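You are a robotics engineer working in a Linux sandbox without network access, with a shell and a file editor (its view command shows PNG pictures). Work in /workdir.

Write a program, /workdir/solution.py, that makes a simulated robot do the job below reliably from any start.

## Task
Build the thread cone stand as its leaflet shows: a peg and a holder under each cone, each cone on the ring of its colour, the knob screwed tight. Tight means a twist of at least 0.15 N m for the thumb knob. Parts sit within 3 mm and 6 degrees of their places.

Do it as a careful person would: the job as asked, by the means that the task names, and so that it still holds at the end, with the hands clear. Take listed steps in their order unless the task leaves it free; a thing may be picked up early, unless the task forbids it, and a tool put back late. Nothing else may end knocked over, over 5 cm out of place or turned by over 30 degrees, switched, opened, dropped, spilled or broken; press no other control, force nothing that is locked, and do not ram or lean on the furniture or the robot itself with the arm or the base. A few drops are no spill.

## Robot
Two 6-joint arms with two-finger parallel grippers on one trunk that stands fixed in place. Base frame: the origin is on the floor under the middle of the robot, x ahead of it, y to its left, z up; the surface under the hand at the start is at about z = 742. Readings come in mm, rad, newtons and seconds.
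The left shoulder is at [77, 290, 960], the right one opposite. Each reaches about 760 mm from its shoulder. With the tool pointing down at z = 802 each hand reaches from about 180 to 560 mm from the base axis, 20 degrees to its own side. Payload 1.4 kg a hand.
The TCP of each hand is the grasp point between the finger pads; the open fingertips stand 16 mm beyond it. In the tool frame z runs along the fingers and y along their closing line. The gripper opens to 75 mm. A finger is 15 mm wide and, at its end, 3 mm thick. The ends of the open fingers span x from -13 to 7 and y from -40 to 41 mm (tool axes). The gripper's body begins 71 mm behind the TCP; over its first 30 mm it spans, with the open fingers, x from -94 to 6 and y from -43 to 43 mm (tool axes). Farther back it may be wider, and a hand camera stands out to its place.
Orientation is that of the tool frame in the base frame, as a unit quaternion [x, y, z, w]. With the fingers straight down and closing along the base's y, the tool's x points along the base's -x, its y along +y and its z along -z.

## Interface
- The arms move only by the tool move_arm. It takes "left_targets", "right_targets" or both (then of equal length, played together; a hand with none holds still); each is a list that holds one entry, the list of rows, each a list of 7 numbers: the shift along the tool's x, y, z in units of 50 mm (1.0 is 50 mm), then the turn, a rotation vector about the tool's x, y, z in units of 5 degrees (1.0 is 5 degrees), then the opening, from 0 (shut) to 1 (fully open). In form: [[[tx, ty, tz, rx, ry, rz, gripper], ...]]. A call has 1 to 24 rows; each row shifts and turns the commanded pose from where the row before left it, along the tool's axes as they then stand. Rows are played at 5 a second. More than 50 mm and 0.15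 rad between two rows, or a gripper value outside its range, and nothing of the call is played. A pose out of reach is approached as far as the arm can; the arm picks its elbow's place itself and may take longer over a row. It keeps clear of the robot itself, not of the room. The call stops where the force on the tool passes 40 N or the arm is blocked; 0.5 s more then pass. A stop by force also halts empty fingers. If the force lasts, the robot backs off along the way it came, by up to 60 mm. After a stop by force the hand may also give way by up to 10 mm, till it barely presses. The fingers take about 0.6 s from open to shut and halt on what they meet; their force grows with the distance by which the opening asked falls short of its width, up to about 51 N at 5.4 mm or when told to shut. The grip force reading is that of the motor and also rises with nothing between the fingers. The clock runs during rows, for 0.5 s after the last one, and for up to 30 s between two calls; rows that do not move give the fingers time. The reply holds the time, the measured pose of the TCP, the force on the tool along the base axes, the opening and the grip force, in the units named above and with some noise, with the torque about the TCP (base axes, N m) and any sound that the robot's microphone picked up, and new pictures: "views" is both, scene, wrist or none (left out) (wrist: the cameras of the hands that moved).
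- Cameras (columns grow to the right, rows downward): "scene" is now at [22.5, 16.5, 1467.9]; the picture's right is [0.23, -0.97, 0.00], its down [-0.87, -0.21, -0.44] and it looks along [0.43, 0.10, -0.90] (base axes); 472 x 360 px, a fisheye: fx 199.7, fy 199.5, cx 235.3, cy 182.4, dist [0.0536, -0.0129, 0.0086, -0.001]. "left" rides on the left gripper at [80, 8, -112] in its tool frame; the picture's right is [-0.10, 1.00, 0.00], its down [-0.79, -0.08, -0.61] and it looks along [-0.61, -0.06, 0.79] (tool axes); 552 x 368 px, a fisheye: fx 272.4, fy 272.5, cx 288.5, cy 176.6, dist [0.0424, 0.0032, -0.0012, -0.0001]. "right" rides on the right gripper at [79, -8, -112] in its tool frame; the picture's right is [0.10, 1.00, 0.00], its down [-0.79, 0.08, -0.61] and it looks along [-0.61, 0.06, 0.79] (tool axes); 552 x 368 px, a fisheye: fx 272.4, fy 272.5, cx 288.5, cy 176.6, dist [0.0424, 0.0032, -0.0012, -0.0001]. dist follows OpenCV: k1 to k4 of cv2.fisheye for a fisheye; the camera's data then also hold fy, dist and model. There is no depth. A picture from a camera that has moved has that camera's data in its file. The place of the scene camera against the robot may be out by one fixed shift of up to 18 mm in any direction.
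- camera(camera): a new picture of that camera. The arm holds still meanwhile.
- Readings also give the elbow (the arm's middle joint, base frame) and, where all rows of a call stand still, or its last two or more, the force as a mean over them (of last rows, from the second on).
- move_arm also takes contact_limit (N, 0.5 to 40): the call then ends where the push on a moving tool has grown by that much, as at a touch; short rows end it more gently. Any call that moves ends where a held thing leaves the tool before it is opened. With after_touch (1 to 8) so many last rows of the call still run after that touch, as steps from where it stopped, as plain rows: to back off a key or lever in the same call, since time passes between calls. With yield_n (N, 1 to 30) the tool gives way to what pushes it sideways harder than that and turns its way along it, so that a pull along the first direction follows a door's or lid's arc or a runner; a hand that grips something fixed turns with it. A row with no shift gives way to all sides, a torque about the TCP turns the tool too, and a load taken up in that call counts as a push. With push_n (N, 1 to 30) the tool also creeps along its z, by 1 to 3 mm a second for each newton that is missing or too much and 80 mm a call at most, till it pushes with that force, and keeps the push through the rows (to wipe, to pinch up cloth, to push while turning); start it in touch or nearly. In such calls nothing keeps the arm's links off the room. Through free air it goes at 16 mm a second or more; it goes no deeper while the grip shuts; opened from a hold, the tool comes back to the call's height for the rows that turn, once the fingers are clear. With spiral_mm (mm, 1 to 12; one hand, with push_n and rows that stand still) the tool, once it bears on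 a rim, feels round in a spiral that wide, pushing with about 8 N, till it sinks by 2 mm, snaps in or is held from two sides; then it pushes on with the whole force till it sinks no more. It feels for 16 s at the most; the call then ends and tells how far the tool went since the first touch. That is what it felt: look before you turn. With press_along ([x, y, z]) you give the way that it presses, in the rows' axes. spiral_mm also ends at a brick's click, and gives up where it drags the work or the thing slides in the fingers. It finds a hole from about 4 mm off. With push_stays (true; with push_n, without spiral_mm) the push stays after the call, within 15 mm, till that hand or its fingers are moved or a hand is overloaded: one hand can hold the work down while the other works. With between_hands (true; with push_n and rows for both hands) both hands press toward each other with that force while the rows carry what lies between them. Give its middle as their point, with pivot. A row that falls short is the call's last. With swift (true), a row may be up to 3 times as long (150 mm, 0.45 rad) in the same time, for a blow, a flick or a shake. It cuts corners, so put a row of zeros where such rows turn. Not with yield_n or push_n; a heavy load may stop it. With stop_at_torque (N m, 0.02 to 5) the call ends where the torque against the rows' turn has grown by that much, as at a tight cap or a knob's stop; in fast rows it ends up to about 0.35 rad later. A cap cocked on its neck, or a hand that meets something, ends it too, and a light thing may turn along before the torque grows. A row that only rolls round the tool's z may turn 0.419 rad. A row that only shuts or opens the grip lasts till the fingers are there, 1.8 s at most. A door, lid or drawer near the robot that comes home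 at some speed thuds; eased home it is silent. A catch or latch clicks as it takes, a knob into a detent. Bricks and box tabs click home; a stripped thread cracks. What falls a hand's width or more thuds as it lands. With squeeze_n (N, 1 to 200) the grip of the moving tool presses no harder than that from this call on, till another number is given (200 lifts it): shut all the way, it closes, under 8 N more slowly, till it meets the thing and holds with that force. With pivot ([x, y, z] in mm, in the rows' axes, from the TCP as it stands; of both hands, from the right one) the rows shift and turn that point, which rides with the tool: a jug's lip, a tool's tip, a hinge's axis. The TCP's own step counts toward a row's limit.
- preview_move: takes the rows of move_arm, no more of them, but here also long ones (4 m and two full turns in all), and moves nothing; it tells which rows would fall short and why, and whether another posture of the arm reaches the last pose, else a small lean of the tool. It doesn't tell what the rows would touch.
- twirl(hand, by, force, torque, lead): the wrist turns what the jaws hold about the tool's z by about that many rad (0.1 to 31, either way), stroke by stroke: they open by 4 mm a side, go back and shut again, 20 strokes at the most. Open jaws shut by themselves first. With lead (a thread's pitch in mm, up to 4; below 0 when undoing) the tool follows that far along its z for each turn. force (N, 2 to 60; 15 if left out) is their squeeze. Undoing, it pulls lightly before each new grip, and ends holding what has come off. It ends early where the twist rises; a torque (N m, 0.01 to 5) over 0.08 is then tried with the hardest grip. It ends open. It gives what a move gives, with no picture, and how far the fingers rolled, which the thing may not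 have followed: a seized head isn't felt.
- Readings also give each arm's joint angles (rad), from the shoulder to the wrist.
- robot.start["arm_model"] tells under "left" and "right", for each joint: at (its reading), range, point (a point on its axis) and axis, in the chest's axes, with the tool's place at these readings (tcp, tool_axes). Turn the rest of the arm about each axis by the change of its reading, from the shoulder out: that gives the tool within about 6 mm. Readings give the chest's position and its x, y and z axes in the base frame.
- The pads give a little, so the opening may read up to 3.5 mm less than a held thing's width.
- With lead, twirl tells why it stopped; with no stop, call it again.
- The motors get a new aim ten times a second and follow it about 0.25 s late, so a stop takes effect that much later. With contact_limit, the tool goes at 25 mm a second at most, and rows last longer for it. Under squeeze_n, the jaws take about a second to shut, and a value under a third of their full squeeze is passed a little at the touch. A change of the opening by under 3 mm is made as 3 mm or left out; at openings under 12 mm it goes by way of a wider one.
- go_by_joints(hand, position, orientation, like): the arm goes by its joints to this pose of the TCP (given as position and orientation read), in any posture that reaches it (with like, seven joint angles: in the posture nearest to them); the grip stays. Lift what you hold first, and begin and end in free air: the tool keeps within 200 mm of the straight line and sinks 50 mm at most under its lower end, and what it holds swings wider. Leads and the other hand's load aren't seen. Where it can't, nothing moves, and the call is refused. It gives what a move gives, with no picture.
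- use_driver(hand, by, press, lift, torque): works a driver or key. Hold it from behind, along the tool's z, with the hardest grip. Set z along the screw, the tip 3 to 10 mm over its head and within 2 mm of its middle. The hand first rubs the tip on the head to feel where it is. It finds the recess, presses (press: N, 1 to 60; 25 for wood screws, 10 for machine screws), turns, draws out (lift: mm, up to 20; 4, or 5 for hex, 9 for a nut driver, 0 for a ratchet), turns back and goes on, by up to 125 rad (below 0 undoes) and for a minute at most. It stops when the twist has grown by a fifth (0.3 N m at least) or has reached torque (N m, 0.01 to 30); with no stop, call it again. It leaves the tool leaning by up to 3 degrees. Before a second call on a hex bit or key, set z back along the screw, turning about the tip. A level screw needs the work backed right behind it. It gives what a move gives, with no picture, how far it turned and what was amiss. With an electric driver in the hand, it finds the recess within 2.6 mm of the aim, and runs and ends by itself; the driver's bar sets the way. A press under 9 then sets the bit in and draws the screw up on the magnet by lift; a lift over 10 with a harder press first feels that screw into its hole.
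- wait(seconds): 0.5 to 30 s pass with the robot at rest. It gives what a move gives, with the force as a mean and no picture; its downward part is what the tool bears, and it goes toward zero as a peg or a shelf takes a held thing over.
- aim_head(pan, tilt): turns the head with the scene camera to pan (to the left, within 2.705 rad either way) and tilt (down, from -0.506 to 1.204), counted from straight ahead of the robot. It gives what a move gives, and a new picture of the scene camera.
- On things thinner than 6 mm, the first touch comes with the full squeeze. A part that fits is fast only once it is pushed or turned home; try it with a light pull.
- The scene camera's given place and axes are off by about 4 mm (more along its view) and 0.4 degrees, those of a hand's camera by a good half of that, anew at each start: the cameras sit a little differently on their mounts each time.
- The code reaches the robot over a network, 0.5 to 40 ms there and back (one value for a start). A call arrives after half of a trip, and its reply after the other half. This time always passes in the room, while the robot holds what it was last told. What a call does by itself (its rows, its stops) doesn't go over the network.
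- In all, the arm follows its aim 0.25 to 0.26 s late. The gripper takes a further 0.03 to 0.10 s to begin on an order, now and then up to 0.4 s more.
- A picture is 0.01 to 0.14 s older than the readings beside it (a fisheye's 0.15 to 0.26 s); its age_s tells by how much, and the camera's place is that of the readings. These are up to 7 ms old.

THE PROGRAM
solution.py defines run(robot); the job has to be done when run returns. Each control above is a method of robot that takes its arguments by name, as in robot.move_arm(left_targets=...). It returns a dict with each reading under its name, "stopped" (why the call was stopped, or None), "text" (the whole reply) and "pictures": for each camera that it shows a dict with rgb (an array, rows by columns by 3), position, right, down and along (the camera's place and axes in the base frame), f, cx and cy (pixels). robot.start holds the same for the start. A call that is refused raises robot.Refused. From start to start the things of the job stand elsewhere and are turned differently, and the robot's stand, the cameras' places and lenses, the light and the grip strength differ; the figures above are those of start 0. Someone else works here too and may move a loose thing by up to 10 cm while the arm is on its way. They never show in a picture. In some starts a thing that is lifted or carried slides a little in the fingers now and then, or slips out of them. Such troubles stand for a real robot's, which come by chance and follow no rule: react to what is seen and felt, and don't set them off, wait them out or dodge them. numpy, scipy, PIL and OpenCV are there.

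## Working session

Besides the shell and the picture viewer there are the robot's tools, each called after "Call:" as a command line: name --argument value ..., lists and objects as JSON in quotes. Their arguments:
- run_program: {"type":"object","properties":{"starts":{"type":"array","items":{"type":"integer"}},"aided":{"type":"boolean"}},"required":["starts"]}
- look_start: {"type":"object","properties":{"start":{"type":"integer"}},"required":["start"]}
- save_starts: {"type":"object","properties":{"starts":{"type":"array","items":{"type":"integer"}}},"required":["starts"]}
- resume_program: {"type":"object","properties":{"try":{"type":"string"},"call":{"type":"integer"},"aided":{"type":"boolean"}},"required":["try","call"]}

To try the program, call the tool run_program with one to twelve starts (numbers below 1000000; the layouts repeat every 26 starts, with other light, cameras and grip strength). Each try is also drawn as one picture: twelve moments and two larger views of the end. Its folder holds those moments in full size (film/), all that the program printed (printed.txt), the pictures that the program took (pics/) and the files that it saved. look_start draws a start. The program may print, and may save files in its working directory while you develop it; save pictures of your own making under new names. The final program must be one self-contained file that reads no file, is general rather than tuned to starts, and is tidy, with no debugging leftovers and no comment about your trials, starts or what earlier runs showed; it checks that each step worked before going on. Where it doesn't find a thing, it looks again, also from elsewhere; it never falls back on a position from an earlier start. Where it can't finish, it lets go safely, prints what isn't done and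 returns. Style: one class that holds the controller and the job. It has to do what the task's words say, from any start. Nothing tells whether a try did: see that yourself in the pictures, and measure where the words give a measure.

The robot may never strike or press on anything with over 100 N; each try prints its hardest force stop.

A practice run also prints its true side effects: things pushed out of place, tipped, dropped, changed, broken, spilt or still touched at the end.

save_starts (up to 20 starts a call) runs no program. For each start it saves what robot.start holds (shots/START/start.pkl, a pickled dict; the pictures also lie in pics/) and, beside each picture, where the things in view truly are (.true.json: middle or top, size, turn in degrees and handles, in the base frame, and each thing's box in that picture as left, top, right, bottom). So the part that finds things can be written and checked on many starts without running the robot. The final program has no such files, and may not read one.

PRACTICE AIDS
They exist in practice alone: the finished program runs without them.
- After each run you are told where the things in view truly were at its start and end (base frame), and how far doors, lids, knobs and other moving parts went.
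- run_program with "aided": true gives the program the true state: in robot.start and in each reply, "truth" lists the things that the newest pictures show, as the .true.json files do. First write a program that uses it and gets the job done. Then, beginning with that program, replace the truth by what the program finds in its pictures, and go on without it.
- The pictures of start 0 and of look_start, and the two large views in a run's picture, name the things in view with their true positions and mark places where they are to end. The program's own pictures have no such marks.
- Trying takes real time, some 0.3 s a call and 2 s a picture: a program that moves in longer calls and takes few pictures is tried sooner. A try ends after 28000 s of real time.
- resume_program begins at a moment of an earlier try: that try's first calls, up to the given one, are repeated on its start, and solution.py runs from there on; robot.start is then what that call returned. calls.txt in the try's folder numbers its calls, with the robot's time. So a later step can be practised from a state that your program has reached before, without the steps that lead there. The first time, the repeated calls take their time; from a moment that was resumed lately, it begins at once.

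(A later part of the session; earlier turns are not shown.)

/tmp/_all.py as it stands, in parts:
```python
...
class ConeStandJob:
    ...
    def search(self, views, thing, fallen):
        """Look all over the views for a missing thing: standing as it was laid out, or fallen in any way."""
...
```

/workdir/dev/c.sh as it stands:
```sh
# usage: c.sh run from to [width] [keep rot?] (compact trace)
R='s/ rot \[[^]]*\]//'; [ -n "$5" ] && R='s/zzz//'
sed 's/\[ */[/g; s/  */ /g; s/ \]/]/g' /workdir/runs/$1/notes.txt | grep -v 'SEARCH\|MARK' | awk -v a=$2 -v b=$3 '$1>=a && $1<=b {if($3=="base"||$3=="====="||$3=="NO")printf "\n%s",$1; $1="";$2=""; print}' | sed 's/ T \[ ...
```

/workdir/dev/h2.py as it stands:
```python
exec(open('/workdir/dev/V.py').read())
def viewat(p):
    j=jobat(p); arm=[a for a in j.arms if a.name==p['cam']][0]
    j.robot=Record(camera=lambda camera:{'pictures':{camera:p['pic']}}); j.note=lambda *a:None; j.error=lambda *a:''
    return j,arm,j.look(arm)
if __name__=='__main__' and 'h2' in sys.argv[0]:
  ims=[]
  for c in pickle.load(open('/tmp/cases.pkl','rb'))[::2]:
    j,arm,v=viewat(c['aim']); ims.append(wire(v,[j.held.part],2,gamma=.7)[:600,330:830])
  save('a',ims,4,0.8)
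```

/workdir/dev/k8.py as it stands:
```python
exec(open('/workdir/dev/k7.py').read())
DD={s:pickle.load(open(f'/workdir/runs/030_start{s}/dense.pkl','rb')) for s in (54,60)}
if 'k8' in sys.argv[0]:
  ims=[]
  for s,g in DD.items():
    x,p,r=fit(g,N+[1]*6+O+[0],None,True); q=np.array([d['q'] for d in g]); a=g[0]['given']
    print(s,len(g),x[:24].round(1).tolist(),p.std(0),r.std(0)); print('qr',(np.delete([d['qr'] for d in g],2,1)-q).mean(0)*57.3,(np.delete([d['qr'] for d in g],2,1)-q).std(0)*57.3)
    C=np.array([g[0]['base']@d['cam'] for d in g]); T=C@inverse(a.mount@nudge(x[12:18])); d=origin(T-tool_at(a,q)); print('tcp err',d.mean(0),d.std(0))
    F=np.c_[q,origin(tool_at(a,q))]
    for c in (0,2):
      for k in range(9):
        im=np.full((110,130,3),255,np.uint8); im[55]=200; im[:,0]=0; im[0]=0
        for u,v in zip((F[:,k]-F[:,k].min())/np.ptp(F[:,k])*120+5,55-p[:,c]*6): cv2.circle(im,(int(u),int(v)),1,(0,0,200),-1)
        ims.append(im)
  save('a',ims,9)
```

Call:
run_program --starts '[104,107,108,110,111,114]' --aided true

```text
start 104: the program ran to its end; ended at 779 s after 399 calls; force stops 1, the hardest at 42 N; side effects: none; picture: runs/033_start104/film.png
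truly, at the start (base frame, mm): cone stand base middle [362.0, 84.0, 755.0], turned -97.0 degrees; spool peg middle [369.0, 466.0, 795.0], turned -80.0 degrees; cone holder middle [269.0, 301.0, 756.0], turned -167.0 degrees; red thread cone middle [519.0, -235.0, 799.0], turned 61.0 degrees; spool peg middle [379.0, 417.0, 795.0], turned -80.0 degrees; cone holder middle [210.0, 400.0, 756.0], turned 34.0 degrees; yellow thread cone middle [380.0, -95.0, 799.0], turned -81.0 degrees; spool peg middle [388.0, 368.0, 795.0], turned -80.0 degrees; cone holder middle [260.0, -116.0, 756.0], turned -171.0 degrees; green thread cone middle [712.0, -79.0, 799.0], turned -104.0 degrees; spool peg middle [397.0, 319.0, 795.0], turned -80.0 degrees; cone holder middle [488.0, 326.0, 756.0], turned 90.0 degrees; blue thread cone middle [522.0, -133.0, 799.0], turned -25.0 degrees; square mast middle [406.0, 270.0, 854.0], turned -80.0 degrees; thread guide cross middle [355.0, -245.0, 751.0], turned -42.0 degrees; thumb knob middle [507.0, 261.0, 751.0], turned -138.0 degrees
truly, at the end (base frame, mm): cone stand base middle [359.0, 84.0, 755.0], turned -96.0 degrees; cone holder middle [269.0, 301.0, 756.0], turned -167.0 degrees; red thread cone middle [519.0, -235.0, 799.0], turned 61.0 degrees; spool peg middle [416.0, 130.0, 797.0], turned -21.0 degrees; cone holder middle [210.0, 400.0, 756.0], turned 34.0 degrees; yellow thread cone middle [380.0, -95.0, 799.0], turned -81.0 degrees; spool peg middle [313.0, 141.0, 797.0], turned 174.0 degrees; cone holder middle [260.0, -116.0, 756.0], turned -171.0 degrees; green thread cone middle [712.0, -79.0, 799.0], turned -104.0 degrees; spool peg middle [302.0, 38.0, 797.0], turned 175.0 degrees; cone holder middle [488.0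, 326.0, 756.0], turned 90.0 degrees; blue thread cone middle [522.0, -133.0, 799.0], turned -25.0 degrees; square mast middle [395.0, 111.0, 777.0], turned -95.0 degrees; thread guide cross middle [355.0, -245.0, 751.0], turned -42.0 degrees; thumb knob middle [507.0, 261.0, 751.0], turned -138.0 degrees; peg holder middle [387.0, 366.0, 755.0], turned -79.0 degrees
Looking again, because the fingers missed the mast.
Looking again, because the mast can't be brought to its place.
Looking again, because the mast can't be brought to its place.
Looking again, because the mast can't be brought to its place.
Looking again, because the mast can't be brought to its place.
Looking again, because the mast can't be brought to its place.
Looking again, because the mast can't be brought to its place.
Looking again, because the mast can't be brought to its place.
Looking again, because the mast can't be brought to its place.
Looking again, because the mast can't be brought to its place.
Not in place: mast, holder, holder, holder, holder, blue cone, green cone, red cone, yellow cone, cross, knob

start 107: the program ran to its end; ended at 1067 s after 604 calls; force stops 0; side effects: none; picture: runs/033_start107/film.png
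truly, at the start (base frame, mm): cone stand base middle [473.0, -258.0, 746.0], turned -102.0 degrees; spool peg middle [528.0, 88.0, 787.0], turned -120.0 degrees; cone holder middle [516.0, 198.0, 747.0], turned 115.0 degrees; red thread cone middle [543.0, -440.0, 790.0], turned 28.0 degrees; spool peg middle [503.0, 44.0, 787.0], turned -120.0 degrees; cone holder middle [322.0, 41.0, 747.0], turned 63.0 degrees; yellow thread cone middle [240.0, -308.0, 790.0], turned 164.0 degrees; spool peg middle [478.0, 1.0, 787.0], turned -120.0 degrees; cone holder middle [316.0, -215.0, 747.0], turned -175.0 degrees; green thread cone middle [443.0, -441.0, 790.0], turned 43.0 degrees; spool peg middle [453.0, -42.0, 787.0], turned -120.0 degrees; cone holder middle [346.0, -57.0, 747.0], turned 171.0 degrees; blue thread cone middle [237.0, -203.0, 790.0], turned 171.0 degrees; square mast middle [428.0, -86.0, 845.0], turned -120.0 degrees; thread guide cross middle [260.0, -507.0, 742.0], turned -19.0 degrees; thumb knob middle [603.0, 48.0, 743.0], turned -55.0 degrees
truly, at the end (base frame, mm): cone stand base middle [473.0, -258.0, 746.0], turned -102.0 degrees; red thread cone middle [433.0, -194.0, 816.0], turned -119.0 degrees; yellow thread cone middle [409.0, -297.0, 816.0], turned 103.0 degrees; green thread cone middle [511.0, -319.0, 816.0], turned 51.0 degrees; blue thread cone middle [534.0, -217.0, 816.0], turned -170.0 degrees; square mast middle [473.0, -258.0, 847.0], turned 167.0 degrees; thread guide cross middle [472.0, -258.0, 935.0], turned 76.0 degrees; thumb knob middle [473.0, -258.0, 954.0], turned -92.0 degrees
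The stand is built.

start 108: the program ran to its end; ended at 1126 s after 636 calls; force stops 0; side effects: none; picture: runs/033_start108/film.png
truly, at the start (base frame, mm): cone stand base middle [431.0, -35.0, 751.0], turned -83.0 degrees; spool peg middle [406.0, 361.0, 791.0], turned -83.0 degrees; cone holder middle [273.0, 8.0, 752.0], turned 70.0 degrees; red thread cone middle [592.0, -293.0, 795.0], turned 48.0 degrees; spool peg middle [412.0, 312.0, 791.0], turned -83.0 degrees; cone holder middle [306.0, 270.0, 752.0], turned -72.0 degrees; yellow thread cone middle [495.0, -231.0, 795.0], turned -76.0 degrees; spool peg middle [418.0, 262.0, 791.0], turned -83.0 degrees; cone holder middle [561.0, 437.0, 752.0], turned 136.0 degrees; green thread cone middle [370.0, -379.0, 795.0], turned 49.0 degrees; spool peg middle [424.0, 212.0, 791.0], turned -83.0 degrees; cone holder middle [350.0, 144.0, 752.0], turned -15.0 degrees; blue thread cone middle [614.0, -187.0, 795.0], turned -96.0 degrees; square mast middle [430.0, 163.0, 850.0], turned -83.0 degrees; thread guide cross middle [361.0, -247.0, 747.0], turned 81.0 degrees; thumb knob middle [538.0, 221.0, 747.0], turned -160.0 degrees
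truly, at the end (base frame, mm): cone stand base middle [430.0, -34.0, 751.0], turned -83.0 degrees; red thread cone middle [372.0, 13.0, 821.0], turned 15.0 degrees; yellow thread cone middle [383.0, -92.0, 821.0], turned -36.0 degrees; green thread cone middle [486.0, -81.0, 821.0], turned -25.0 degrees; blue thread cone middle [476.0, 25.0, 821.0], turned -124.0 degrees; square mast middle [430.0, -34.0, 852.0], turned -174.0 degrees; thread guide cross middle [430.0, -34.0, 940.0], turned 95.0 degrees; thumb knob middle [430.0, -34.0, 958.0], turned -166.0 degrees
The stand is built.

start 110: the program ran to its end; ended at 1196 s after 688 calls; force stops 0; side effects: none; picture: runs/033_start110/film.png
truly, at the start (base frame, mm): cone stand base middle [418.0, -71.0, 756.0], turned 160.0 degrees; spool peg middle [533.0, 295.0, 796.0], turned -98.0 degrees; cone holder middle [573.0, 368.0, 757.0], turned 64.0 degrees; red thread cone middle [351.0, -485.0, 800.0], turned -34.0 degrees; spool peg middle [526.0, 246.0, 796.0], turned -98.0 degrees; cone holder middle [335.0, 184.0, 757.0], turned 132.0 degrees; yellow thread cone middle [520.0, -457.0, 800.0], turned 101.0 degrees; spool peg middle [520.0, 196.0, 796.0], turned -98.0 degrees; cone holder middle [612.0, 138.0, 757.0], turned 21.0 degrees; green thread cone middle [411.0, -368.0, 800.0], turned 178.0 degrees; spool peg middle [513.0, 147.0, 796.0], turned -98.0 degrees; cone holder middle [662.0, 257.0, 757.0], turned 132.0 degrees; blue thread cone middle [527.0, -310.0, 800.0], turned -86.0 degrees; square mast middle [506.0, 97.0, 855.0], turned -98.0 degrees; thread guide cross middle [299.0, -297.0, 752.0], turned 8.0 degrees; thumb knob middle [430.0, 184.0, 752.0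], turned 94.0 degrees
truly, at the end (base frame, mm): cone stand base middle [417.0, -70.0, 756.0], turned 160.0 degrees; spool peg middle [386.0, -3.0, 799.0], turned -125.0 degrees; red thread cone middle [483.0, -41.0, 826.0], turned 48.0 degrees; yellow thread cone middle [384.0, -3.0, 826.0], turned -163.0 degrees; green thread cone middle [350.0, -101.0, 826.0], turned -151.0 degrees; cone holder middle [385.0, -3.0, 783.0], turned 77.0 degrees; blue thread cone middle [448.0, -137.0, 826.0], turned -100.0 degrees; square mast middle [417.0, -70.0, 857.0], turned -111.0 degrees; thread guide cross middle [417.0, -70.0, 945.0], turned 159.0 degrees; thumb knob middle [417.0, -70.0, 963.0], turned 79.0 degrees
The peg goes no farther, and may not be home.
Looking again, because the holder is no longer where it was.
The stand is built.

start 111: the program ran to its end; ended at 1191 s after 652 calls; force stops 0; side effects: none; picture: runs/033_start111/film.png
truly, at the start (base frame, mm): cone stand base middle [357.0, -13.0, 758.0], turned -78.0 degrees; spool peg middle [358.0, 346.0, 799.0], turned -78.0 degrees; cone holder middle [556.0, 20.0, 759.0], turned -102.0 degrees; red thread cone middle [442.0, -281.0, 802.0], turned 133.0 degrees; spool peg middle [369.0, 297.0, 799.0], turned -78.0 degrees; cone holder middle [483.0, 187.0, 759.0], turned -46.0 degrees; yellow thread cone middle [538.0, -368.0, 802.0], turned 4.0 degrees; spool peg middle [379.0, 248.0, 799.0], turned -78.0 degrees; cone holder middle [215.0, 298.0, 759.0], turned 138.0 degrees; green thread cone middle [335.0, -373.0, 802.0], turned -89.0 degrees; spool peg middle [390.0, 199.0, 799.0], turned -78.0 degrees; cone holder middle [498.0, 298.0, 759.0], turned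 154.0 degrees; blue thread cone middle [556.0, -147.0, 802.0], turned -160.0 degrees; square mast middle [401.0, 151.0, 857.0], turned -78.0 degrees; thread guide cross middle [297.0, -218.0, 754.0], turned 101.0 degrees; thumb knob middle [189.0, 41.0, 755.0], turned -12.0 degrees
truly, at the end (base frame, mm): cone stand base middle [357.0, -13.0, 758.0], turned -78.0 degrees; red thread cone middle [295.0, 27.0, 828.0], turned -128.0 degrees; yellow thread cone middle [317.0, -76.0, 828.0], turned 51.0 degrees; green thread cone middle [418.0, -53.0, 828.0], turned -60.0 degrees; blue thread cone middle [398.0, 47.0, 828.0], turned -150.0 degrees; square mast middle [357.0, -13.0, 859.0], turned -168.0 degrees; thread guide cross middle [358.0, -13.0, 947.0], turned 12.0 degrees; thumb knob middle [189.0, 41.0, 755.0], turned -12.0 degrees
Looking again, because the knob is no longer where it was.
Looking again, because the knob is no longer where it was.
Looking again, because the knob is no longer where it was.
Looking again, because the knob is no longer where it was.
Looking again, because the knob is no longer where it was.
Looking again, because the knob is no longer where it was.
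Looking again, because the knob can't be brought to its place.
Looking again, because the knob can't be brought to its place.
Looking again, because the knob can't be brought to its place.
Looking again, because the knob can't be brought to its place.
Not in place: knob

start 114: the program ran to its end; ended at 1268 s after 718 calls; force stops 0; side effects: none; picture: runs/033_start114/film.png
truly, at the start (base frame, mm): cone stand base middle [466.0, -17.0, 753.0], turned -169.0 degrees; spool peg middle [507.0, 349.0, 794.0], turned -87.0 degrees; cone holder middle [257.0, 163.0, 754.0], turned -98.0 degrees; red thread cone middle [462.0, -278.0, 797.0], turned 165.0 degrees; spool peg middle [510.0, 299.0, 794.0], turned -87.0 degrees; cone holder middle [399.0, 144.0, 754.0], turned 41.0 degrees; yellow thread cone middle [476.0, -368.0, 797.0], turned -157.0 degrees; spool peg middle [513.0, 249.0, 794.0], turned -87.0 degrees; cone holder middle [281.0, -72.0, 754.0], turned -27.0 degrees; green thread cone middle [270.0, -163.0, 797.0], turned 167.0 degrees; spool peg middle [516.0, 199.0, 794.0], turned -87.0 degrees; cone holder middle [561.0, 453.0, 754.0], turned -121.0 degrees; blue thread cone middle [567.0, -194.0, 797.0], turned 52.0 degrees; square mast middle [518.0, 149.0, 852.0], turned -87.0 degrees; thread guide cross middle [323.0, -297.0, 749.0], turned 16.0 degrees; thumb knob middle [639.0, 277.0, 750.0], turned -75.0 degrees
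truly, at the end (base frame, mm): cone stand base middle [465.0, -16.0, 753.0], turned -170.0 degrees; red thread cone middle [505.0, 45.0, 823.0], turned 126.0 degrees; yellow thread cone middle [403.0, 26.0, 823.0], turned -179.0 degrees; green thread cone middle [422.0, -76.0, 823.0], turned 154.0 degrees; blue thread cone middle [524.0, -57.0, 823.0], turned -156.0 degrees; square mast middle [465.0, -16.0, 854.0], turned -171.0 degrees; thread guide cross middle [465.0, -16.0, 942.0], turned 98.0 degrees; thumb knob middle [465.0, -16.0, 961.0], turned -108.0 degrees
Looking again, because the holder is no longer where it was.
The stand is built.
```

```bash
cd /workdir; python dev/o.py '033*'
```

```text
104 53:peL10 79:peL10~ 112:peL0 140:peL0 172:maL10(V0/-79 s0.00) 199:FmaL10(V-2/-79 s0.42) [204 the fingers missed the mast] R:ma126 [228 the mast can't be brought to its place] R:ma126 [249 the mast can't be brought to its place] R:ma126 [270 the mast can't be brought to its place] R:ma126 [291 the mast can't be brought to its place] R:ma126 [312 the mast can't be brought to its place] R:ma125 [334 the mast can't be brought to its place] R:ma126 [355 the mast can't be brought to its place] R:ma126 [376 the mast can't be brought to its place] R:ma125 [397 the mast can't be brought to its place] END:mast[-31,33,35]t90
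107 cal5/0.56 56:peR30 90:peR45 115:FpeR10(V5/10 s0.86) 128:peR35 155:peR-10(V-3/0 s0.97) 185:maR20 209:hoR-20 232:hoR20 259:hoL45 290:hoR45 315:blR20 335:grR10 355:reR0 377:yeR0 397:crR10 424:RELAY-kno 441:knR10 472:FknR30
108 54:peL30 84:peL-10 114:peL20 148:peL10 176:maL30 200:hoR20 231:hoL45 261:hoR45 292:hoL45 315:grR-10 336:yeR35 358:reR35 380:RELAY-blu 398:blL60 422:crR20 449:knL30 482:FknR30
110 54:peL30(V-2/0 s1.00) 86:peL50 114:FpeR10(V7/12 s0.62) 128:FpeR10(V5/10 s0.62)(V8/10 s0.61) 140:FpeR10(V4/10 s0.58) 152:peL10 184:peL20 215:maL30 239:hoR45 269:hoL35(I0.00) [273 the holder is no longer where it was] R:ho8 294:hoL35 325:hoL-20 353:hoL35 380:reR20 402:blR10 421:yeR10 441:grR35 461:crR20 486:knL30 518:FknR30 END:peg[-51,53,64]t2
111 54:RELAY-kno(I0.00) [57 the knob is no longer where it was] 78:RELAY-kno(I0.00) [82 the knob is no longer where it was] 104:RELAY-kno(I0.00) [106 the knob is no longer where it was] 127:RELAY-kno(I0.00) [129 the knob is no longer where it was] 150:RELAY-kno(I0.00) [154 the knob is no longer where it was] 177:RELAY-kno(I0.00) [179 the knob is no longer where it was] 201:peL20 233:peL0 258:peL10 292:peL50 322:FpeL10(V0/10 s0.57) 336:maL20 363:hoL-20 387:hoL45 416:hoR35 446:hoL30 477:grR10 499:blR20 519:yeR35 539:reR10 560:crR20 [585 the knob can't be brought to its place] [606 the knob can't be brought to its place] [628 the knob can't be brought to its place] [650 the knob can't be brought to its place]
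114 54:peL20 86:peL50 112:FpeR20(V6/10 s0.86)(V-2/0 s0.93) 129:peL20 158:peL10 192:maL35 215:hoR-10 240:hoL45 269:hoR45 295:hoL45(I0.00) [298 the holder is no longer where it was] 319:hoL45 342:blR-20 364:reL65 385:grR35 408:yeR35 427:crR30 452:knL30!! 517:FknR35
```

```bash
cd /workdir; sh dev/c.sh 033_start104 170 206 220 1; sed -n 172,200p runs/033_start104/calls.txt | cut -c1-150
```

```text
172 base 0.75 0.72 [0.8 1.1 1.1] [0 -0 0.1]; VERIFY peg 0.00 [-0.3 -0.2 -0.3] 0.74 1.00 true [0.6 1 -0.5] tilt 0 base [362 84 755] -97;
172 ===== mast left 10.00 44.79 [423.9 273 748] None; inspect [0.8 0.6 0.2] 0.91 0.90 err [0.4 -0.6 -0.9] tilt 0/0; gripped [-1.3 -0 -1] 17.10 50.90; hold [0.3 0.3 0.1] [-0.4 -0.2 0] 0.75 0.89 err [0.9 -0 21.9] tilt 1.5/1 -> [1.3 -0.1 21.9] tilt 1.2/1 gap 17.10; bring mast 32.14 [1 -0.1 0]; hold [-1.2 0.2 -0.2] [0.1 0.2 0] 0.65 0.89 err [-1.6 -0.8 21.5] tilt 0.3/2 -> [-2.9 -0.3 21.3] tilt 0.5/2 gap 17.10;
181 base 0.62 0.58 [-0.5 -1.2 0.5] [-0 -0 -0.2]; hover [-4.5 -1.6 12.1] rot [0.3 6.6 0]; TEXT ['stopped in row 6 (left hand): the force on the tool passed its limit at 42 N (the readings are from after the stop); the commanded pose is now the measured one']; touch [-9.4 1 17.6] rot [0.4 6.7 -0] F [0.6 0.6 6.1]; drag 0.8 [127.7 -5.2 -45.5] rot [-0.4 -8.8 0.8]; upright [135.6 -2.8 -34.1] rot [-1.1 -16.4 1.6]; push 10 [163.5 -22.9 -31.8] rot [-1.5 -20.5 1.9] F [12.5 2.5 15.9]; eased [114.7 4.6 -142] rot [4.6 8 0.4] F [-3.9 2.1 0.7];
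199 base 0.23 0.20 [1.9 3.5 7.9] [0 -0 1.2]; VERIFY mast 0.00 [0 0 0] 0.00 0.00 true [-3.1 77.1 -79] tilt 90 base [359 84 755] -96;
199 ===== FINISH mast left 10.00 31.88;
201 base 0.43 0.48 [-5.4 -3.9 0.4] [0 -0 -1]; VERIFY mast 0.00 [-0 -0 -1.8] 0.42 1.00 true [-30.6 33 -79] tilt 90 base [359 84 755] -96; gripped [-0.6 0.3 0.2] 0.00 33.50; TROUBLE the fingers missed the mast;
172 332.4 s camera
173 336.0 s move_arm
174 336.0 s camera
175 338.3 s move_arm
176 340.0 s move_arm
177 341.4 s move_arm
178 343.3 s move_arm
179 343.4 s camera
180 346.9 s move_arm
181 346.9 s camera
182 349.1 s move_arm
183 350.1 s move_arm
184 351.0 s move_arm
185 351.9 s move_arm
186 353.7 s move_arm
187 354.6 s move_arm
188 355.6 s move_arm
189 356.5 s move_arm
190 358.3 s move_arm
191 360.0 s move_arm
192 362.0 s move_arm
193 364.1 s move_arm
194 365.9 s move_arm
195 366.7 s move_arm
196 368.0 s move_arm
197 368.1 s camera
198 370.2 s move_arm
199 370.3 s camera
200 374.2 s move_arm
```

```bash
cd /workdir; sh dev/c.sh 033_start110 86 152 200 1
```

```text
86 base 0.46 0.44 [0.4 0.1 0.1] [-0 0 0]; VERIFY peg 0.00 [-0.1 -0.3 -2.5] 1.00 1.00 true [-0.4 -0 0.5] tilt 0 base [417 -71 756] 160;
86 ===== peg left 50.00 22.74 [505.6 137 748] blue; inspect [0.8 0.1 -0.8] 0.92 0.62 err [-1.7 -0.3 -0.4] tilt 0/0; gripped [-0.5 0.1 -0.9] 8.90 56.50; hold [-0.9 0.3 0.1] [0 0.1 -0] 0.92 0.75 err [-1.1 -0.7 -1] tilt 0.7/1 -> [-0.8 0.2 -0.9] tilt 0.7/1 gap 8.60; bring peg 32.91 [0.6 -0.8 0]; hold [2.1 -0.1 1.1] [-0 -0.2 0] 0.93 0.75 err [-0.2 0.5 -2.4] tilt 0.5/0 -> [1 -1.2 -1.3] tilt 0.7/0 gap 8.90;
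95 NO BASE 0.09 0.06; hover [-7.1 -0.1 2.4] rot [9.9 8.4 0]; touch [-7.9 -0.7 -1.6] rot [10 8.3 -0.1] F [2 -1.9 0.9]; drag 0.8 [0.1 -0.1 -1.9] rot [9.6 7.9 -0.1]; drag 1.2 [1.4 0.3 -4.2] rot [9.8 8 -0.1]; upright [3.2 0.5 -3.8] rot [0.1 -0.6 0.1]; push 6 [1 -3.7 13.9] rot [-0.2 -0.6 -0.2] F [3.9 -4.9 4.1]; push 9 [0.4 -3.7 12] rot [0.1 -0.4 -0.3] F [-1.6 2.5 8.1]; pull [1 -1.5 11.6] rot [-0 -0.2 -0] F [0.3 -0.1 -1.6]; push 10 [1.4 -3.3 11] rot [-0.2 -0.4 -0.3] F [0.7 -1.5 9.8]; eased [0.7 -1.5 10.1] rot [0 -0.2 -0.1] F [-1.6 3.2 2.3];
114 NO BASE 0.00 0.00; VERIFY peg 10.10 [2.4 -0.7 11.3] 0.99 1.00 true [-0.4 1.3 11.5] tilt 1 base [417 -70 756] 160; VERIFY peg 10.10 [2.4 -0.8 11.3] 0.99 1.00 true [-0.4 1.3 11.5] tilt 1 base [417 -70 756] 160;
114 ===== FINISH peg right 10.00 32.66;
118 base 0.81 0.80 [-0.5 0.3 0] [0.1 0.1 0.2]; VERIFY peg 11.31 [0.1 0 6.6] 0.62 1.00 true [-0.4 1.3 11.5] tilt 1 base [417 -70 756] 160; VERIFY peg 11.31 [0 0 9.4] 0.62 1.00 true [-0.4 1.3 11.5] tilt 1 base [417 -70 756] 160; gripped [-0.9 -0.4 -1.9] 8.60 55.40; push 10 [2.5 0.3 4.7] rot [-0.1 -0.3 -0.1] F [0.6 0.9 9.4]; eased [1.4 0.2 4.8] rot [-0.2 0.1 -0] F [-5.8 -3.5 0.2];
128 base 0.80 0.78 [-0.4 0.6 0.6] [0.1 0.1 -0]; VERIFY peg 0.00 [0.2 -0.3 9.1] 0.80 1.00 true [-0 0.4 10.5] tilt 0 base [417 -70 756] 160;
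128 ===== FINISH peg right 10.00 32.67;
130 base 0.81 0.79 [0.8 -0.4 0.3] [0.1 0 -0.1]; VERIFY peg 9.06 [0.2 -0.1 5] 0.62 1.00 true [-0 0.4 10.5] tilt 0 base [417 -70 756] 160; VERIFY peg 9.06 [0.1 -0.1 7.9] 0.61 1.00 true [-0 0.4 10.5] tilt 0 base [417 -70 756] 160; gripped [-0.7 0.6 -1.1] 8.60 55.60; push 10 [2.3 -0.3 4.5] rot [-0.1 -0.4 0.2] F [0.9 0.8 9.6]; eased [2.2 -1.2 4.5] rot [-0.1 -0.4 0.1] F [-4.6 -1.5 0.3];
140 base 0.80 0.79 [-0.3 -0 0.6] [0.1 0.1 -0.1]; VERIFY peg 0.00 [0.2 -0.4 8.3] 0.81 1.00 true [0.9 0.7 9.5] tilt 1 base [417 -70 756] 160;
140 ===== FINISH peg right 10.00 32.67;
142 base 0.81 0.80 [0.5 -0.8 0.4] [0 0 0.1]; VERIFY peg 8.25 [-0 0.2 4.4] 0.58 1.00 true [0.9 0.7 9.5] tilt 1 base [417 -70 756] 160; VERIFY peg 8.25 [-0.1 0.2 7.3] 0.57 1.00 true [0.9 0.7 9.5] tilt 1 base [417 -70 756] 160; gripped [-0.9 0.7 0.2] 8.60 56.10; push 10 [1.9 0.4 3.7] rot [0 -0.2 0.1] F [-1.6 -0.2 9]; eased [1.6 -0.6 3.8] rot [-0.1 0.1 0.1] F [-7.5 -2.3 1.5];
152 base 0.80 0.77 [-0.4 0.7 0.5] [0.1 0.1 0]; VERIFY peg 0.00 [0.2 -0.2 7.8] 0.80 1.00 true [0.9 0.7 9.5] tilt 1 base [417 -70 756] 160;
152 ===== peg left 10.00 45.59 [523.4 286.4 748] yellow;
```

```bash
cd /workdir; cat dev/k14.py; rm -f v/a.png; python dev/k14.py 033_start104 174 181; sh dev/c.sh 033_start104 79 112 200 | cut -c1-900
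```

```text
exec(open('/workdir/dev/h2.py').read())
P=pics(sys.argv[1]); a,b=int(sys.argv[2]),int(sys.argv[3]); ims=[]
for p in P:
    if a<=p['n']<=b and p['cam']!='scene':
        im=p['pic']['rgb'].copy(); cv2.putText(im,f"{p['n']} {p['cam']}",(3,14),0,.5,(255,255,0)); ims.append(im)
save('a',ims,int(sys.argv[4]) if len(sys.argv)>4 else 2)

79 base 0.64 0.62 [1.4 0.7 0.7] [-0.1 -0.1 0.2]; VERIFY peg 0.00 [0.1 0 -0.6] 0.87 1.00 true [0.1 1.1 -0.5] tilt 1 base [362 84 755] -97;
79 ===== peg left 10.00 45.79 [390.6 469.4 748] green; inspect [-0.5 1.1 -0.1] 0.81 0.73 err [1.3 1 -0.3] tilt 0/0; gripped [0.9 0.9 -0.9] 8.70 50.20; hold [0.4 0.4 0.6] [-0 0.1 -0] 0.88 0.67 err [2.3 -1.1 -0.2] tilt 0.8/1 -> [2.5 -0.6 0.4] tilt 0.9/1 gap 8.70; bring peg 32.95 [-0.8 0.6 0]; SLID 0.70 0.91 0.24; hold [0.3 -0 0.4] [-0.1 -2.3 -0] 0.91 0.64 err [-2 0.5 -0.5] tilt 0.3/1 -> [-1.1 -0.3 -0.2] tilt 2.4/1 gap 8.70;
88 base 0.36 0.35 [-0.7 0.3 0.7] [-0 0 0.1]; hover [-4.7 0.4 4.3]; touch [-1.4 0 -3.5] F [-0.1 -0.8 2]; drag 0.8 [-2 1.3 -0.4]; drag 1.2 [-2.1 0.6 -0.2]; drag 1.6 [-2.1 0.6 -0.2]; drag 2 [-1.8 0.8 -0.5]; drag 2.2 [-1.3 0.7 -0.8]; upright [-1 0 -1.4]; push 6 [0.8 -1 15.2] F [0.8 -0.5 6.2]; push 9 [1 -1.5 12.7] F [0.9 -1.5 9.5]; pull [1.3 -0.6 13.5] F [0.1 -0.5 -1.7]; push 10 [0.6 -1.6 12.3] F [-1.3 1.1 8.6]; push 15 [0.9 -1.9 1.5] F [0.8 -0.7 11.1]; push 20 [0.8 -2.7 0.4] F [-2.3 1.7 19.6]; eased [-0.2 -1.6 1.9] F [-4.2 3 -0.9];
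112 base 0.40 0.36 [0.2 -0.4 1.1] [0 -0 -0.1]; VERIFY peg 0.00 [0.1 0.1 -0.9] 0.88 1.00 true [-0 0.7 -0.5] tilt 1 base [362 84 755] -97;
112 ===== peg left 0.00 43.33 [407.3 371 748] red;
```

View /workdir/v/a.png

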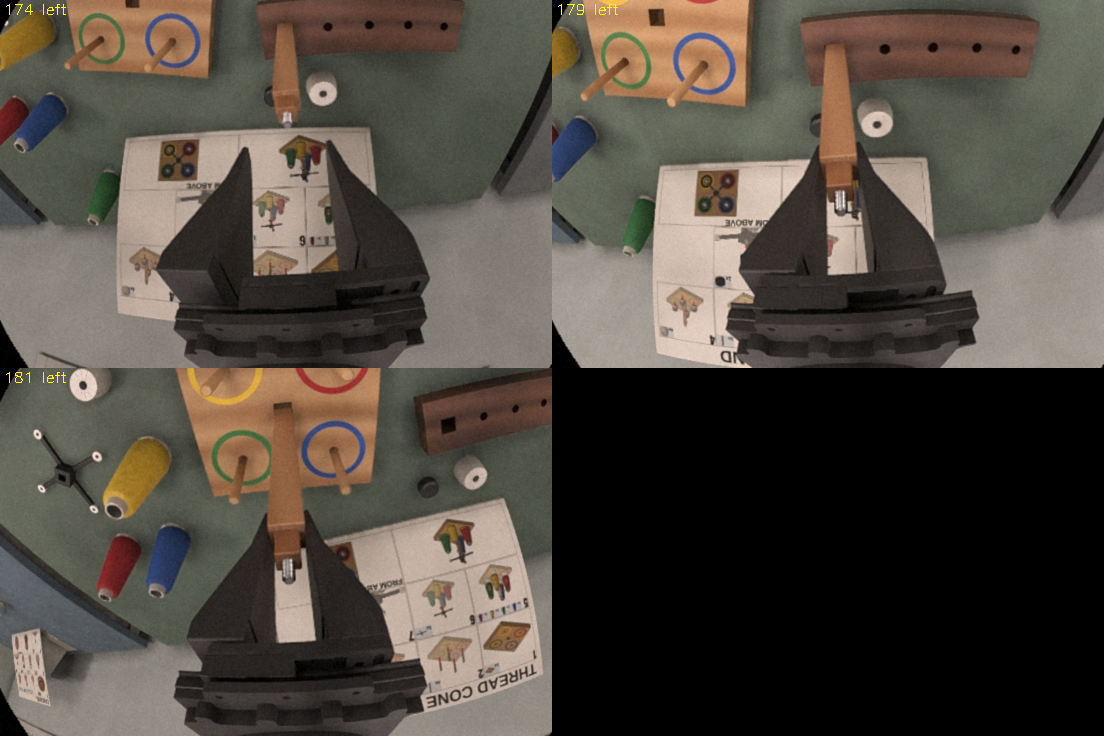

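```bash
cd /workdir; cat dev/h2.py; cat dev/k11.py; cat dev/sv.py; grep -h ' hold ' runs/0{26,27,28,29,30,31,32,33}*/notes.txt | python -c "
import sys,re,numpy as np
n=0
for l in sys.stdin:
    m=re.search(r'err \[([^]]*)\] tilt (\S+)/(\d+) -> \[([^]]*)\] tilt (\S+)/',l)
    if m:
        n+=1;a=np.array(m[1].split(),float);b=np.array(m[4].split(),float)
        if np.linalg.norm(a)>5 or np.linalg.norm(b)>5 or abs(float(m[2])-float(m[3]))>3.5: print(l.split()[0],a,m[2],m[3],'->',b,m[5],l.split()[-1])
print(n)"
```

```text
exec(open('/workdir/dev/V.py').read())
def viewat(p):
    j=jobat(p); arm=[a for a in j.arms if a.name==p['cam']][0]
    j.robot=Record(camera=lambda camera:{'pictures':{camera:p['pic']}}); j.note=lambda *a:None; j.error=lambda *a:''
    return j,arm,j.look(arm)
if __name__=='__main__' and 'h2' in sys.argv[0]:
  ims=[]
  for c in pickle.load(open('/tmp/cases.pkl','rb'))[::2]:
    j,arm,v=viewat(c['aim']); ims.append(wire(v,[j.held.part],2,gamma=.7)[:600,330:830])
  save('a',ims,4,0.8)
exec(open('/workdir/dev/h2.py').read())
if len(sys.argv)>3: exec(open(sys.argv[3]).read())
C=pickle.load(open('/tmp/holds.pkl','rb')); rng=np.random.default_rng(1)
for kind in sys.argv[1].split(','):
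    cs=[c for c in C if c['kind']==kind and c['k']==1 and abs(c['t0']-c['t1'])<2 and np.abs(c['err']).max()<2.5][::int(sys.argv[2])]
    rows=[]; t0=time.time()
    for c in cs:
        j,arm,v=viewat(c['p']); part=j.held.part; tool=j.tool(arm); P00=part.pose.copy()
        j.check_hold(v); P0=part.pose.copy(); r=[np.linalg.norm(origin(P0-P00)[:2])]
        pads=tool@shift(KINDS[kind].grip[1]*Z)@turn(Y,np.arctan2(j.held.pose[0,2],j.held.pose[2,2]))
        for x in ([0,0,-3,0,0,0],[0,0,-8,0,0,0],[3,0,0,0,0,0],[0,0,0,0,4,0],[0,0,0,0,-4,0],[0,0,-4,0,10,0],[0,0,-4,0,-10,0],[2,0,2,0,20,0],[2,0,2,0,-20,0]):
            part.pose=pads@inverse(nudge(np.array(x,float)))@inverse(pads)@P0; j.held.pose=inverse(tool)@part.pose
            j.check_hold(v); d=origin(part.pose-P0); r.append(np.hypot(np.hypot(*d[:2]),d[2]/2))
        rows.append(r)
    rows=np.array(rows); print(kind,len(rows),f'{(time.time()-t0)/rows.size:.2f}s','\n med',np.median(rows,0),'\n p85',np.percentile(rows,85,0),'\n max',rows.max(0))
exec(open('/workdir/dev/h2.py').read())
def surveys(run):
    """each survey of a run: job as before it, views, truth"""
    P=pics(run); L=open(f'/workdir/runs/{run}/notes.txt').read().split('\n')
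    for n in [int(l.split()[0]) for l in L if ' REPORT ' in l]:
        ps=[p for p in P if p['n']<=n and p['cam']!='scene'][-8 if run<'032' else -10:]
        ps=[p for p in ps if p['pic']['position'][2]>1100]
        j=jobat(ps[-1]); views=[viewat(p)[2] for p in ps]; T={}
        for p in ps: T.update({(t['name'],tuple(np.round(t['centre']))):t for t in p['truth']})
        T=tthings(T.values()); b=[t for t in T if t.kind=='base'][0]; D=j.base.pose@inverse(b.pose)
        for t in T: t.pose=D@t.pose
        yield n,j,views,T
def markjob(run,n,cls=ConeStandJob):
    M=pickle.load(open(f'/workdir/runs/{run}/marks.pkl','rb')); k=max(m for m in M if m<=n)
    j=cls.__new__(cls); j.__dict__.update(pickle.loads(M[k])); j.note=lambda *a:print(*a)
    for t in j.things: t.pieces=SHAPES[t.kind]; t.marks=EDGE_MARKS[t.kind]
    return j
61 [ 1.8 -5.9  0.7] 1.0 0 -> [ 2.1 -5.4  0.6] 0.5 7.80
63 [ 4.5 -3.  -2.8] 0.4 1 -> [ 4.6 -3.2 -2.7] 0.6 7.80
92 [ 4.3 -3.3 -3.7] 0.7 1 -> [ 4.  -4.2 -3.6] 0.9 7.60
120 [ 3.8 -3.3 -3.4] 0.6 0 -> [ 3.9 -3.5 -3.3] 0.7 7.60
177 [-1.7 -5.8  0.4] 0.9 1 -> [-2.1 -5.3  0.5] 0.9 7.80
179 [ 3.1 -2.  -3. ] 1.9 2 -> [ 3.8 -3.  -2.9] 1.9 7.80
209 [ 3.2 -3.1 -3.4] 2.6 3 -> [ 4.4 -4.1 -3.2] 2.6 7.80
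239 [ 4.4 -4.3 -3.5] 3.0 2 -> [ 5.  -5.1 -3.4] 2.9 7.80
269 [ 5.3 -4.1 -3.6] 2.7 1 -> [ 6.7 -5.7 -3.4] 2.6 7.80
301 [ 6.  -5.8 -3.4] 2.8 2 -> [ 7.6 -7.4 -3. ] 2.8 7.80
332 [ 6.7 -7.1 -4.1] 3.1 4 -> [ 8.1 -8.5 -3.8] 3.0 7.80
433 [3.  0.6 0.5] 0.4 0 -> [5.2 0.1 1.1] 0.3 8.40
160 [-6.1  3.7 -0.2] 1.1 1 -> [-4.2  4.1 -0.3] 0.9 8.70
60 [-0.5  3.8  0.4] 0.7 1 -> [1.2 6.  1.2] 0.6 9.00
224 [19.5 10.8 -0. ] 0.2 0 -> [22.4 10.5  0.2] 0.2 8.80
200 [ 0.7 -2.2 -2.2] 4.0 1 -> [ 2.1 -3.5 -2.9] 3.7 8.60
79 [-2.   0.7 -0.9] 0.9 6 -> [-2.   0.5 -0.8] 0.9 8.60
94 [-4.5  2.4 -2. ] 0.6 18 -> [-4.6  2.6 -2.6] 0.6 8.60
106 [-6.8  3.7 -3.3] 0.6 26 -> [-7.3  3.8 -4.6] 0.6 8.60
117 [-7.6  4.4 -4.7] 0.5 29 -> [-7.4  4.5 -5.4] 0.6 8.60
128 [-7.8  4.3 -6.7] 0.6 32 -> [-8.2  4.4 -7.7] 0.6 8.60
142 [ 5.7  2.8 -2.3] 0.5 0 -> [ 6.3  3.4 -1.7] 0.5 9.00
294 [0.8 5.2 1.3] 0.2 0 -> [0.5 5.6 2.2] 0.3 41.70
392 [-3.9 -1.4 -2.9] 0.3 3 -> [-4.1 -1.5 -2.8] 0.2 41.60
432 [-1.4 -0.1  0.6] 0.2 4 -> [-1.6 -0.2  0.7] 0.1 41.60
463 [-1.4  0.1  1.4] 0.1 4 -> [-1.5  0.2  1.5] 0.1 41.60
487 [ 5.4 -4.3 -2.6] 2.5 2 -> [ 4.3 -3.4 -0.1] 2.5 44.70
489 [ 5.6 -1.4  0.3] 0.8 0 -> [ 5.2 -1.   0.5] 0.8 44.70
509 [ 5.7 -2.  -0.2] 1.3 1 -> [ 3.8 -0.9  1.8] 1.3 42.30
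511 [-4.   7.3  3.4] 0.5 1 -> [-4.1  7.   3.6] 0.6 42.30
519 [-3.4  5.7  2.6] 1.0 3 -> [-3.1  5.2  3.3] 1.3 42.40
525 [-2.4  6.1  3.5] 1.2 5 -> [-2.9  6.1  4.2] 1.6 42.40
531 [-3.2  6.3  3.9] 0.9 5 -> [-3.4  6.4  4.3] 1.3 42.40
538 [-2.5  6.4  3.7] 1.2 6 -> [-2.7  6.2  4. ] 1.6 42.60
544 [-2.2  6.2  3.1] 1.3 8 -> [-2.   6.1  3. ] 1.4 42.60
550 [-1.7  8.5  2.1] 1.0 11 -> [-1.5  8.5  1.9] 1.0 42.60
592 [-5.4 -1.5  2.2] 0.8 1 -> [-3.4 -1.2  2.4] 0.7 45.80
610 [ 8.  -6.2 -0.6] 1.8 2 -> [ 7.  -5.2 -0.4] 1.8 41.40
612 [-0.  -5.6  0.8] 0.9 0 -> [ 0.3 -4.2  1.7] 0.9 41.40
428 [ 3.4  0.3 -4. ] 1.7 1 -> [ 5.8  0.5 -3.4] 1.6 46.70
430 [ 3.   0.8 -4.1] 0.3 1 -> [ 3.2  0.7 -2.6] 0.6 46.70
492 [ 6.3 -4.7 -0.8] 1.8 2 -> [ 6.5 -4.7  0.1] 1.8 43.40
225 [9.1 2.9 1.7] 0.6 1 -> [8.4 3.7 2.1] 0.7 41.50
248 [-5.1  0.2 -3.4] 1.2 1 -> [-4.5  0.7 -3.3] 1.2 40.50
419 [ 7.  -2.2  0. ] 1.0 1 -> [ 6.5 -1.9  0. ] 1.0 45.80
439 [ 3.4 -1.2 -1.7] 1.9 1 -> [ 5.4 -0.9 -0.3] 1.7 44.50
459 [13.1  3.   4.9] 2.3 2 -> [14.9  4.   4.6] 2.1 45.50
536 [3.2 2.1 0.4] 0.2 0 -> [8.6 3.7 0.5] 6.2 29.00
538 [ 5.7 -0.2 -1.8] 0.1 6 -> [ 6.1 -0.3 -1.7] 0.1 29.00
330 [ 4.8  1.  -3.6] 0.7 1 -> [ 4.8  1.  -2.9] 0.7 41.90
480 [ 0.7  4.1 -2.7] 2.9 2 -> [ 1.1  5.2 -1.5] 2.8 44.60
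482 [ 4.2 -3.  -2.5] 0.4 1 -> [ 3.4 -2.2 -0.9] 0.3 44.60
480 [ 5.3 -1.1 -3.6] 1.3 1 -> [ 2.7 -0.4 -0.5] 2.8 41.60
482 [-1.1 -5.2  2.5] 1.1 1 -> [-1.2 -4.7  2.5] 1.1 41.60
538 [ 5.   6.4 -3.2] 1.2 1 -> [ 4.2  5.9 -2.7] 1.2 41.90
578 [4.3 2.4 1.2] 2.2 1 -> [3.4 2.4 1.9] 2.2 42.90
626 [ 0.3  2.  -0.5] 0.5 0 -> [ 3.7  6.6 -1.4] 5.8 29.00
628 [ 4.2  2.4 -1.3] 0.3 6 -> [ 4.6  2.2 -1.4] 0.3 29.00
210 [-4.6 -1.8 -1. ] 0.4 0 -> [-4.4 -1.8 -1.1] 0.4 41.00
387 [ 6.4  0.3 -1.7] 1.4 1 -> [ 5.2  0.2 -1.4] 1.5 42.30
389 [0.8 7.5 0. ] 1.2 1 -> [0.7 6.7 0.6] 1.2 42.30
91 [-11.4  -2.6   5.7] 0.2 1 -> [-11.4  -2.5   5.7] 0.1 27.20
100 [-8.6 -3.8  5. ] 0.3 0 -> [-8.5 -3.8  4.9] 0.3 27.20
107 [-8.1 -3.2  4.9] 0.4 0 -> [-8.2 -3.2  4.9] 0.4 27.00
62 [ 2.3 -3.5 -0. ] 0.7 1 -> [ 2.3 -4.7  0.5] 0.8 8.70
108 [-4.8 -2.4 -3.5] 0.6 1 -> [-3.4 -0.2 -2.7] 3.5 8.80
110 [ 0.7  0.8 -2.2] 0.2 4 -> [ 0.8  0.9 -2.2] 0.2 8.80
439 [-0.6 -4.3  0.6] 0.7 7 -> [-0.6 -3.8  0.4] 0.5 42.60
127 [-0.9  1.5  4.2] 0.4 1 -> [-1.5  3.3  3.7] 0.5 8.70
129 [-1.4  3.9  2.5] 0.2 0 -> [-2.   4.6  2.4] 0.2 8.70
292 [-4.3  4.8  0.6] 0.8 0 -> [-5.7  5.1  1.2] 0.8 41.40
294 [-2.6  4.5 -0.1] 0.3 1 -> [-2.4  5.  -0.2] 0.3 41.40
419 [2.  6.7 1.5] 0.4 0 -> [1.8 7.1 1.6] 0.2 43.70
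117 [-3.9  2.7 -4.6] 0.2 0 -> [-1.9  0.9 -4.4] 5.4 8.80
303 [-1.8 -3.4  2.5] 0.7 0 -> [-3.4 -2.9  3.3] 0.7 41.10
179 [ 0.9 -0.  21.9] 1.5 1 -> [ 1.3 -0.1 21.9] 1.2 17.10
181 [-1.6 -0.8 21.5] 0.3 2 -> [-2.9 -0.3 21.3] 0.5 17.10
65 [-5.4  0.8 -0.1] 0.6 1 -> [-3.5  2.3  0.4] 0.4 8.60
300 [-6.1 -3.8  0.1] 0.5 1 -> [-6.1 -3.4  0.2] 0.6 41.50
405 [ 2.9 -5.3 -0.3] 0.5 0 -> [ 3.3 -4.4 -0.1] 0.4 27.10
62 [-2.5  5.2  0.5] 0.3 0 -> [-2.1  5.5 -0.4] 0.4 8.60
303 [-3.3  3.8 -0.3] 1.1 1 -> [-2.9  4.1 -0. ] 1.0 41.30
478 [ 1.  -0.1 -1.6] 0.1 5 -> [ 1.2  0.  -1.6] 0.1 28.70
496 [ 1.1  0.5 -0.9] 0.4 5 -> [ 1.2  0.4 -1. ] 0.4 28.70
705
```

```bash
cd /workdir; cat dev/V.py dev/L.py | cut -c1-260; ls /tmp/*.pkl; grep -l holds.pkl dev/*.py; cat dev/k10.py
```

```text
import sys; sys.path.insert(0,'/workdir/dev')
exec(open('/workdir/dev/L.py').read())
import json
from lay import things as laythings
def tthings(T):
    out=[]
    for t in T:
        k=tkind(t)
        if k is None: continue
        P=tpose(t)
        if k=='leaflet': P=P@turn(Z,np.pi/2)
        th=new_thing(k,P,t['name'].split()[0] if k=='cone' else None); th.t=t; out.append(th)
    return out
def wire(view,things,sc=1,img=None,col=(255,0,255),gamma=1):
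    if img is None: img=cv2.resize((255*(view.rgb/255.)**gamma).astype(np.uint8),None,fx=sc,fy=sc,interpolation=cv2.INTER_CUBIC)
    for th in things:
        for pc in getattr(th,'pieces',None) or SHAPES[th.kind]:
            F=th.pose; eye=np.r_[carry(inverse(F),origin(view.pose)),1]
            fr=(pc.sides@eye)>0
            for e in pc.ends[fr[:,0]!=fr[:,1]]:
                n=max(1,int(np.linalg.norm(e[0]-e[1])/6))
                u=project(view,carry(F,np.linspace(e[0],e[1],n+1)))
                if np.abs(u).max()<900: cv2.polylines(img,[np.round(((u+.5)*sc-.5)*16).astype(np.int32)],False,col,1,cv2.LINE_8,4)
    return img
def crop(img,c,r):
    return cv2.getRectSubPix(img,(2*r,2*r),(float(c[0]),float(c[1])))
STARTS=(27,29,33,35,38,40,48)
def data(s): return pickle.load(open(f'/workdir/dev/data_{s}.pkl','rb'))
def target(d):
    T=tthings(d['truth']); return min([t for t in T if t.kind in KINDS],key=lambda t:np.linalg.norm(origin(t.pose-d['tool'])[:2]))
def tone_ref(D,cam):
    out=[]
    for d in [d for d in D if d['cam']==cam][8:12] or [D[0]]:
        v=new_view(d['pic'],d['pose']); hit=origin(v.pose)+v.cells*((740-v.pose[2,3])/np.minimum(v.cells[...,2:],-1e-3))
        m=(hit[...,0]>200)&(hit[...,0]<650)&(np.abs(hit[...,1])<450)
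        if cam!='scene': m[70:]=False
        out.append(v.tone[::2,::2][m])
    return np.median(np.vstack(out),0)
def setup(d,ref):
    v=new_view(d['pic'],d['pose'],ref); T=tthings(d['truth'])
    if not any(t.kind=='rack' for t in T):
        m=[t for t in T if t.kind=='mast']
        if m: T.append(new_thing('rack',m[0].pose@shift([-97.5,0,-6])))
    T.append(new_thing('trunk',np.eye(4)))
    if d['tool'] is not None: T.append(Record(kind='hand',pose=d['tool'],pieces=hand_pieces(d['gap'])))
    for t in T: t.depths=depths(origin(v.pose),v.cells,[t])
    return v,T
def dots(j,view,thing,r=None,out=260,pose=None):
    pose=thing.pose if pose is None else pose
    line=outline(view,thing,pose[None]); others=depth_map(view,j.known(thing)); wide=1.5*line.pixel
    inner=project(view,line.points-np.minimum(wide,line.depth)[:,None]*line.outward); outer=project(view,line.points+wide[:,None]*line.outward)
    shown=in_picture(view,outer)&(np.minimum(at_cells(others,inner),at_cells(others,outer))>line.away-4-2*wide)
    a,b=sample(view.tone,inner),sample(view.tone,outer); lk=likeness(a,line.tints); ct=np.minimum((((a-b)/[0.13,0.13,0.35])**2).sum(1),1)
    u=project(view,line.points); c=(u.min(0)+u.max(0))/2; r=r or np.ptp(u,axis=0).max()/2+10; sc=out/2/r
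    img=cv2.warpAffine((255*(view.rgb/255.)**.7).astype(np.uint8),np.array([[sc,0,out/2-sc*c[0]],[0,sc,out/2-sc*c[1]]]),(out,out),flags=cv2.INTER_CUBIC)
    for p,s,l,k in zip(u,shown,lk,ct):
        cv2.circle(img,tuple(np.round(((p-c)*sc+out/2)*16).astype(int).tolist()),20,(128,128,128) if not s else (255,0,255) if l<.5 else (0,255,255) if k<.5 else (255,255,255),-1,cv2.LINE_AA,4)
    return img
import sys,os,time,pickle,glob
os.environ.setdefault('OMP_NUM_THREADS','1')
_src=''.join(open(f).read() for f in sorted(glob.glob('/workdir/src/[a-f]_*.py')))+open('/workdir/dev/aided.py').read()
open('/tmp/_all.py','w').write(_src); exec(compile(_src,'/tmp/_all.py','exec'))
def pics(run): return [p for f in sorted(glob.glob(f'/workdir/runs/{run}/pics*.pkl')) for p in pickle.load(open(f,'rb'))]
def jobat(p):
    j=ConeStandJob.__new__(ConeStandJob); j.__dict__.update(pickle.loads(p['state'])); j.reading=p['reading']; j.note=lambda *a:print(*a)
    for a in j.arms: a.drift=getattr(a,'drift',np.zeros(3))
    for t in j.things: t.pieces=SHAPES[t.kind]; t.marks=EDGE_MARKS[t.kind]
    return j
def save(name,ims,cols=3,sc=1.0):
    ims=[cv2.resize(np.ascontiguousarray(i),None,fx=sc,fy=sc,interpolation=cv2.INTER_CUBIC if sc>=1 else cv2.INTER_AREA) for i in ims]
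    h=max(i.shape[0] for i in ims); w=max(i.shape[1] for i in ims); M=np.zeros(((len(ims)+cols-1)//cols*h,cols*w,3),np.uint8)
    for k,i in enumerate(ims): M[k//cols*h:k//cols*h+i.shape[0],k%cols*w:k%cols*w+i.shape[1]]=i
    cv2.imwrite(f'/workdir/v/{name}.png',M[...,::-1])
/tmp/aims.pkl
/tmp/cases.pkl
/tmp/fixed.pkl
/tmp/fixed27.pkl
/tmp/holds.pkl
/tmp/log.pkl
/tmp/sights.pkl
/tmp/tones.pkl
dev/k1.py
dev/k11.py
dev/k12.py
dev/k13.py
exec(open('/workdir/dev/k8.py').read())
Q0=np.array([0,.3,1.5,np.pi-1.8,np.pi/2,0])
def fit(g,sp,test=7,lim=.12,mean=0,comp=1):
    a=g[0]['given']; q=np.array([d['q'] for d in g]); C=np.array([g[0]['base']@d['cam'] for d in g]); sp=np.array(sp,float); S=np.array([sag(a,k) for k in q]); T0=tool_at(a,q)
    tg=carry(inverse(C),[origin(g[0]['base'])+26*Z]); use=slice(0,test)
    def err(x):
        x=x*sp+mean; m=Record(side=a.side,root=a.root@nudge(x[6:12])); o=np.radians(x[:6]); s=x[24:27]+comp*origin(tool_at(a,Q0)-tool_at(a,Q0+o))
        dq=(joints_for(a,shift(.01*s)@T0)-q)/.01; dq/=np.maximum(np.abs(dq).max(-1,keepdims=True)/lim,1)
        e=inverse(C)@tool_at(m,q+dq+o+S*(1+x[18:24]))@a.mount@nudge(x[12:18])
        return np.einsum('nij,nj->ni',C[:,:3,:3],(carry(e,tg)-tg)[:,0]),np.degrees(rotation_vector(e))
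    def mis(x):
        p,r=err(x); return np.r_[x,p[use].ravel()/.55,r[use].ravel()/.13]
    s=least_squares(mis,0*sp,loss='soft_l1',f_scale=2); p,r=err(s.x)
    return s.x*sp+mean,np.sqrt((p[7:]**2).sum(1).mean())
gs=[g for k,g in sorted(G.items()) if len(g)>9]
def ev(n,*a,**k): e=np.array([fit(g,*a,**k)[1] for g in gs]); print(n,e.round(1),e.mean().round(2))
ev('now',N+O+[0]*3,comp=0)
N2=[.5,.5,.5,3,1.5,2.5,15,15,15,.4,1,1]+M
ev('new',N2+O+[0]*3); ev('new3',N2+O+[3]*3); ev('lim.15',N2+O+[0]*3,lim=.15)
Xs=np.array([fit(g,N2+[1]*6+[3]*3,99)[0] for g in gs+list(DD.values())]); print(Xs.mean(0).round(2).tolist()); print(Xs.std(0).round(2).tolist())
mean=np.zeros(27); mean[[1,2,10,19,20,21]]=Xs.mean(0)[[1,2,10,19,20,21]]; ev('mean',N2+O+[0]*3,mean=mean)
```

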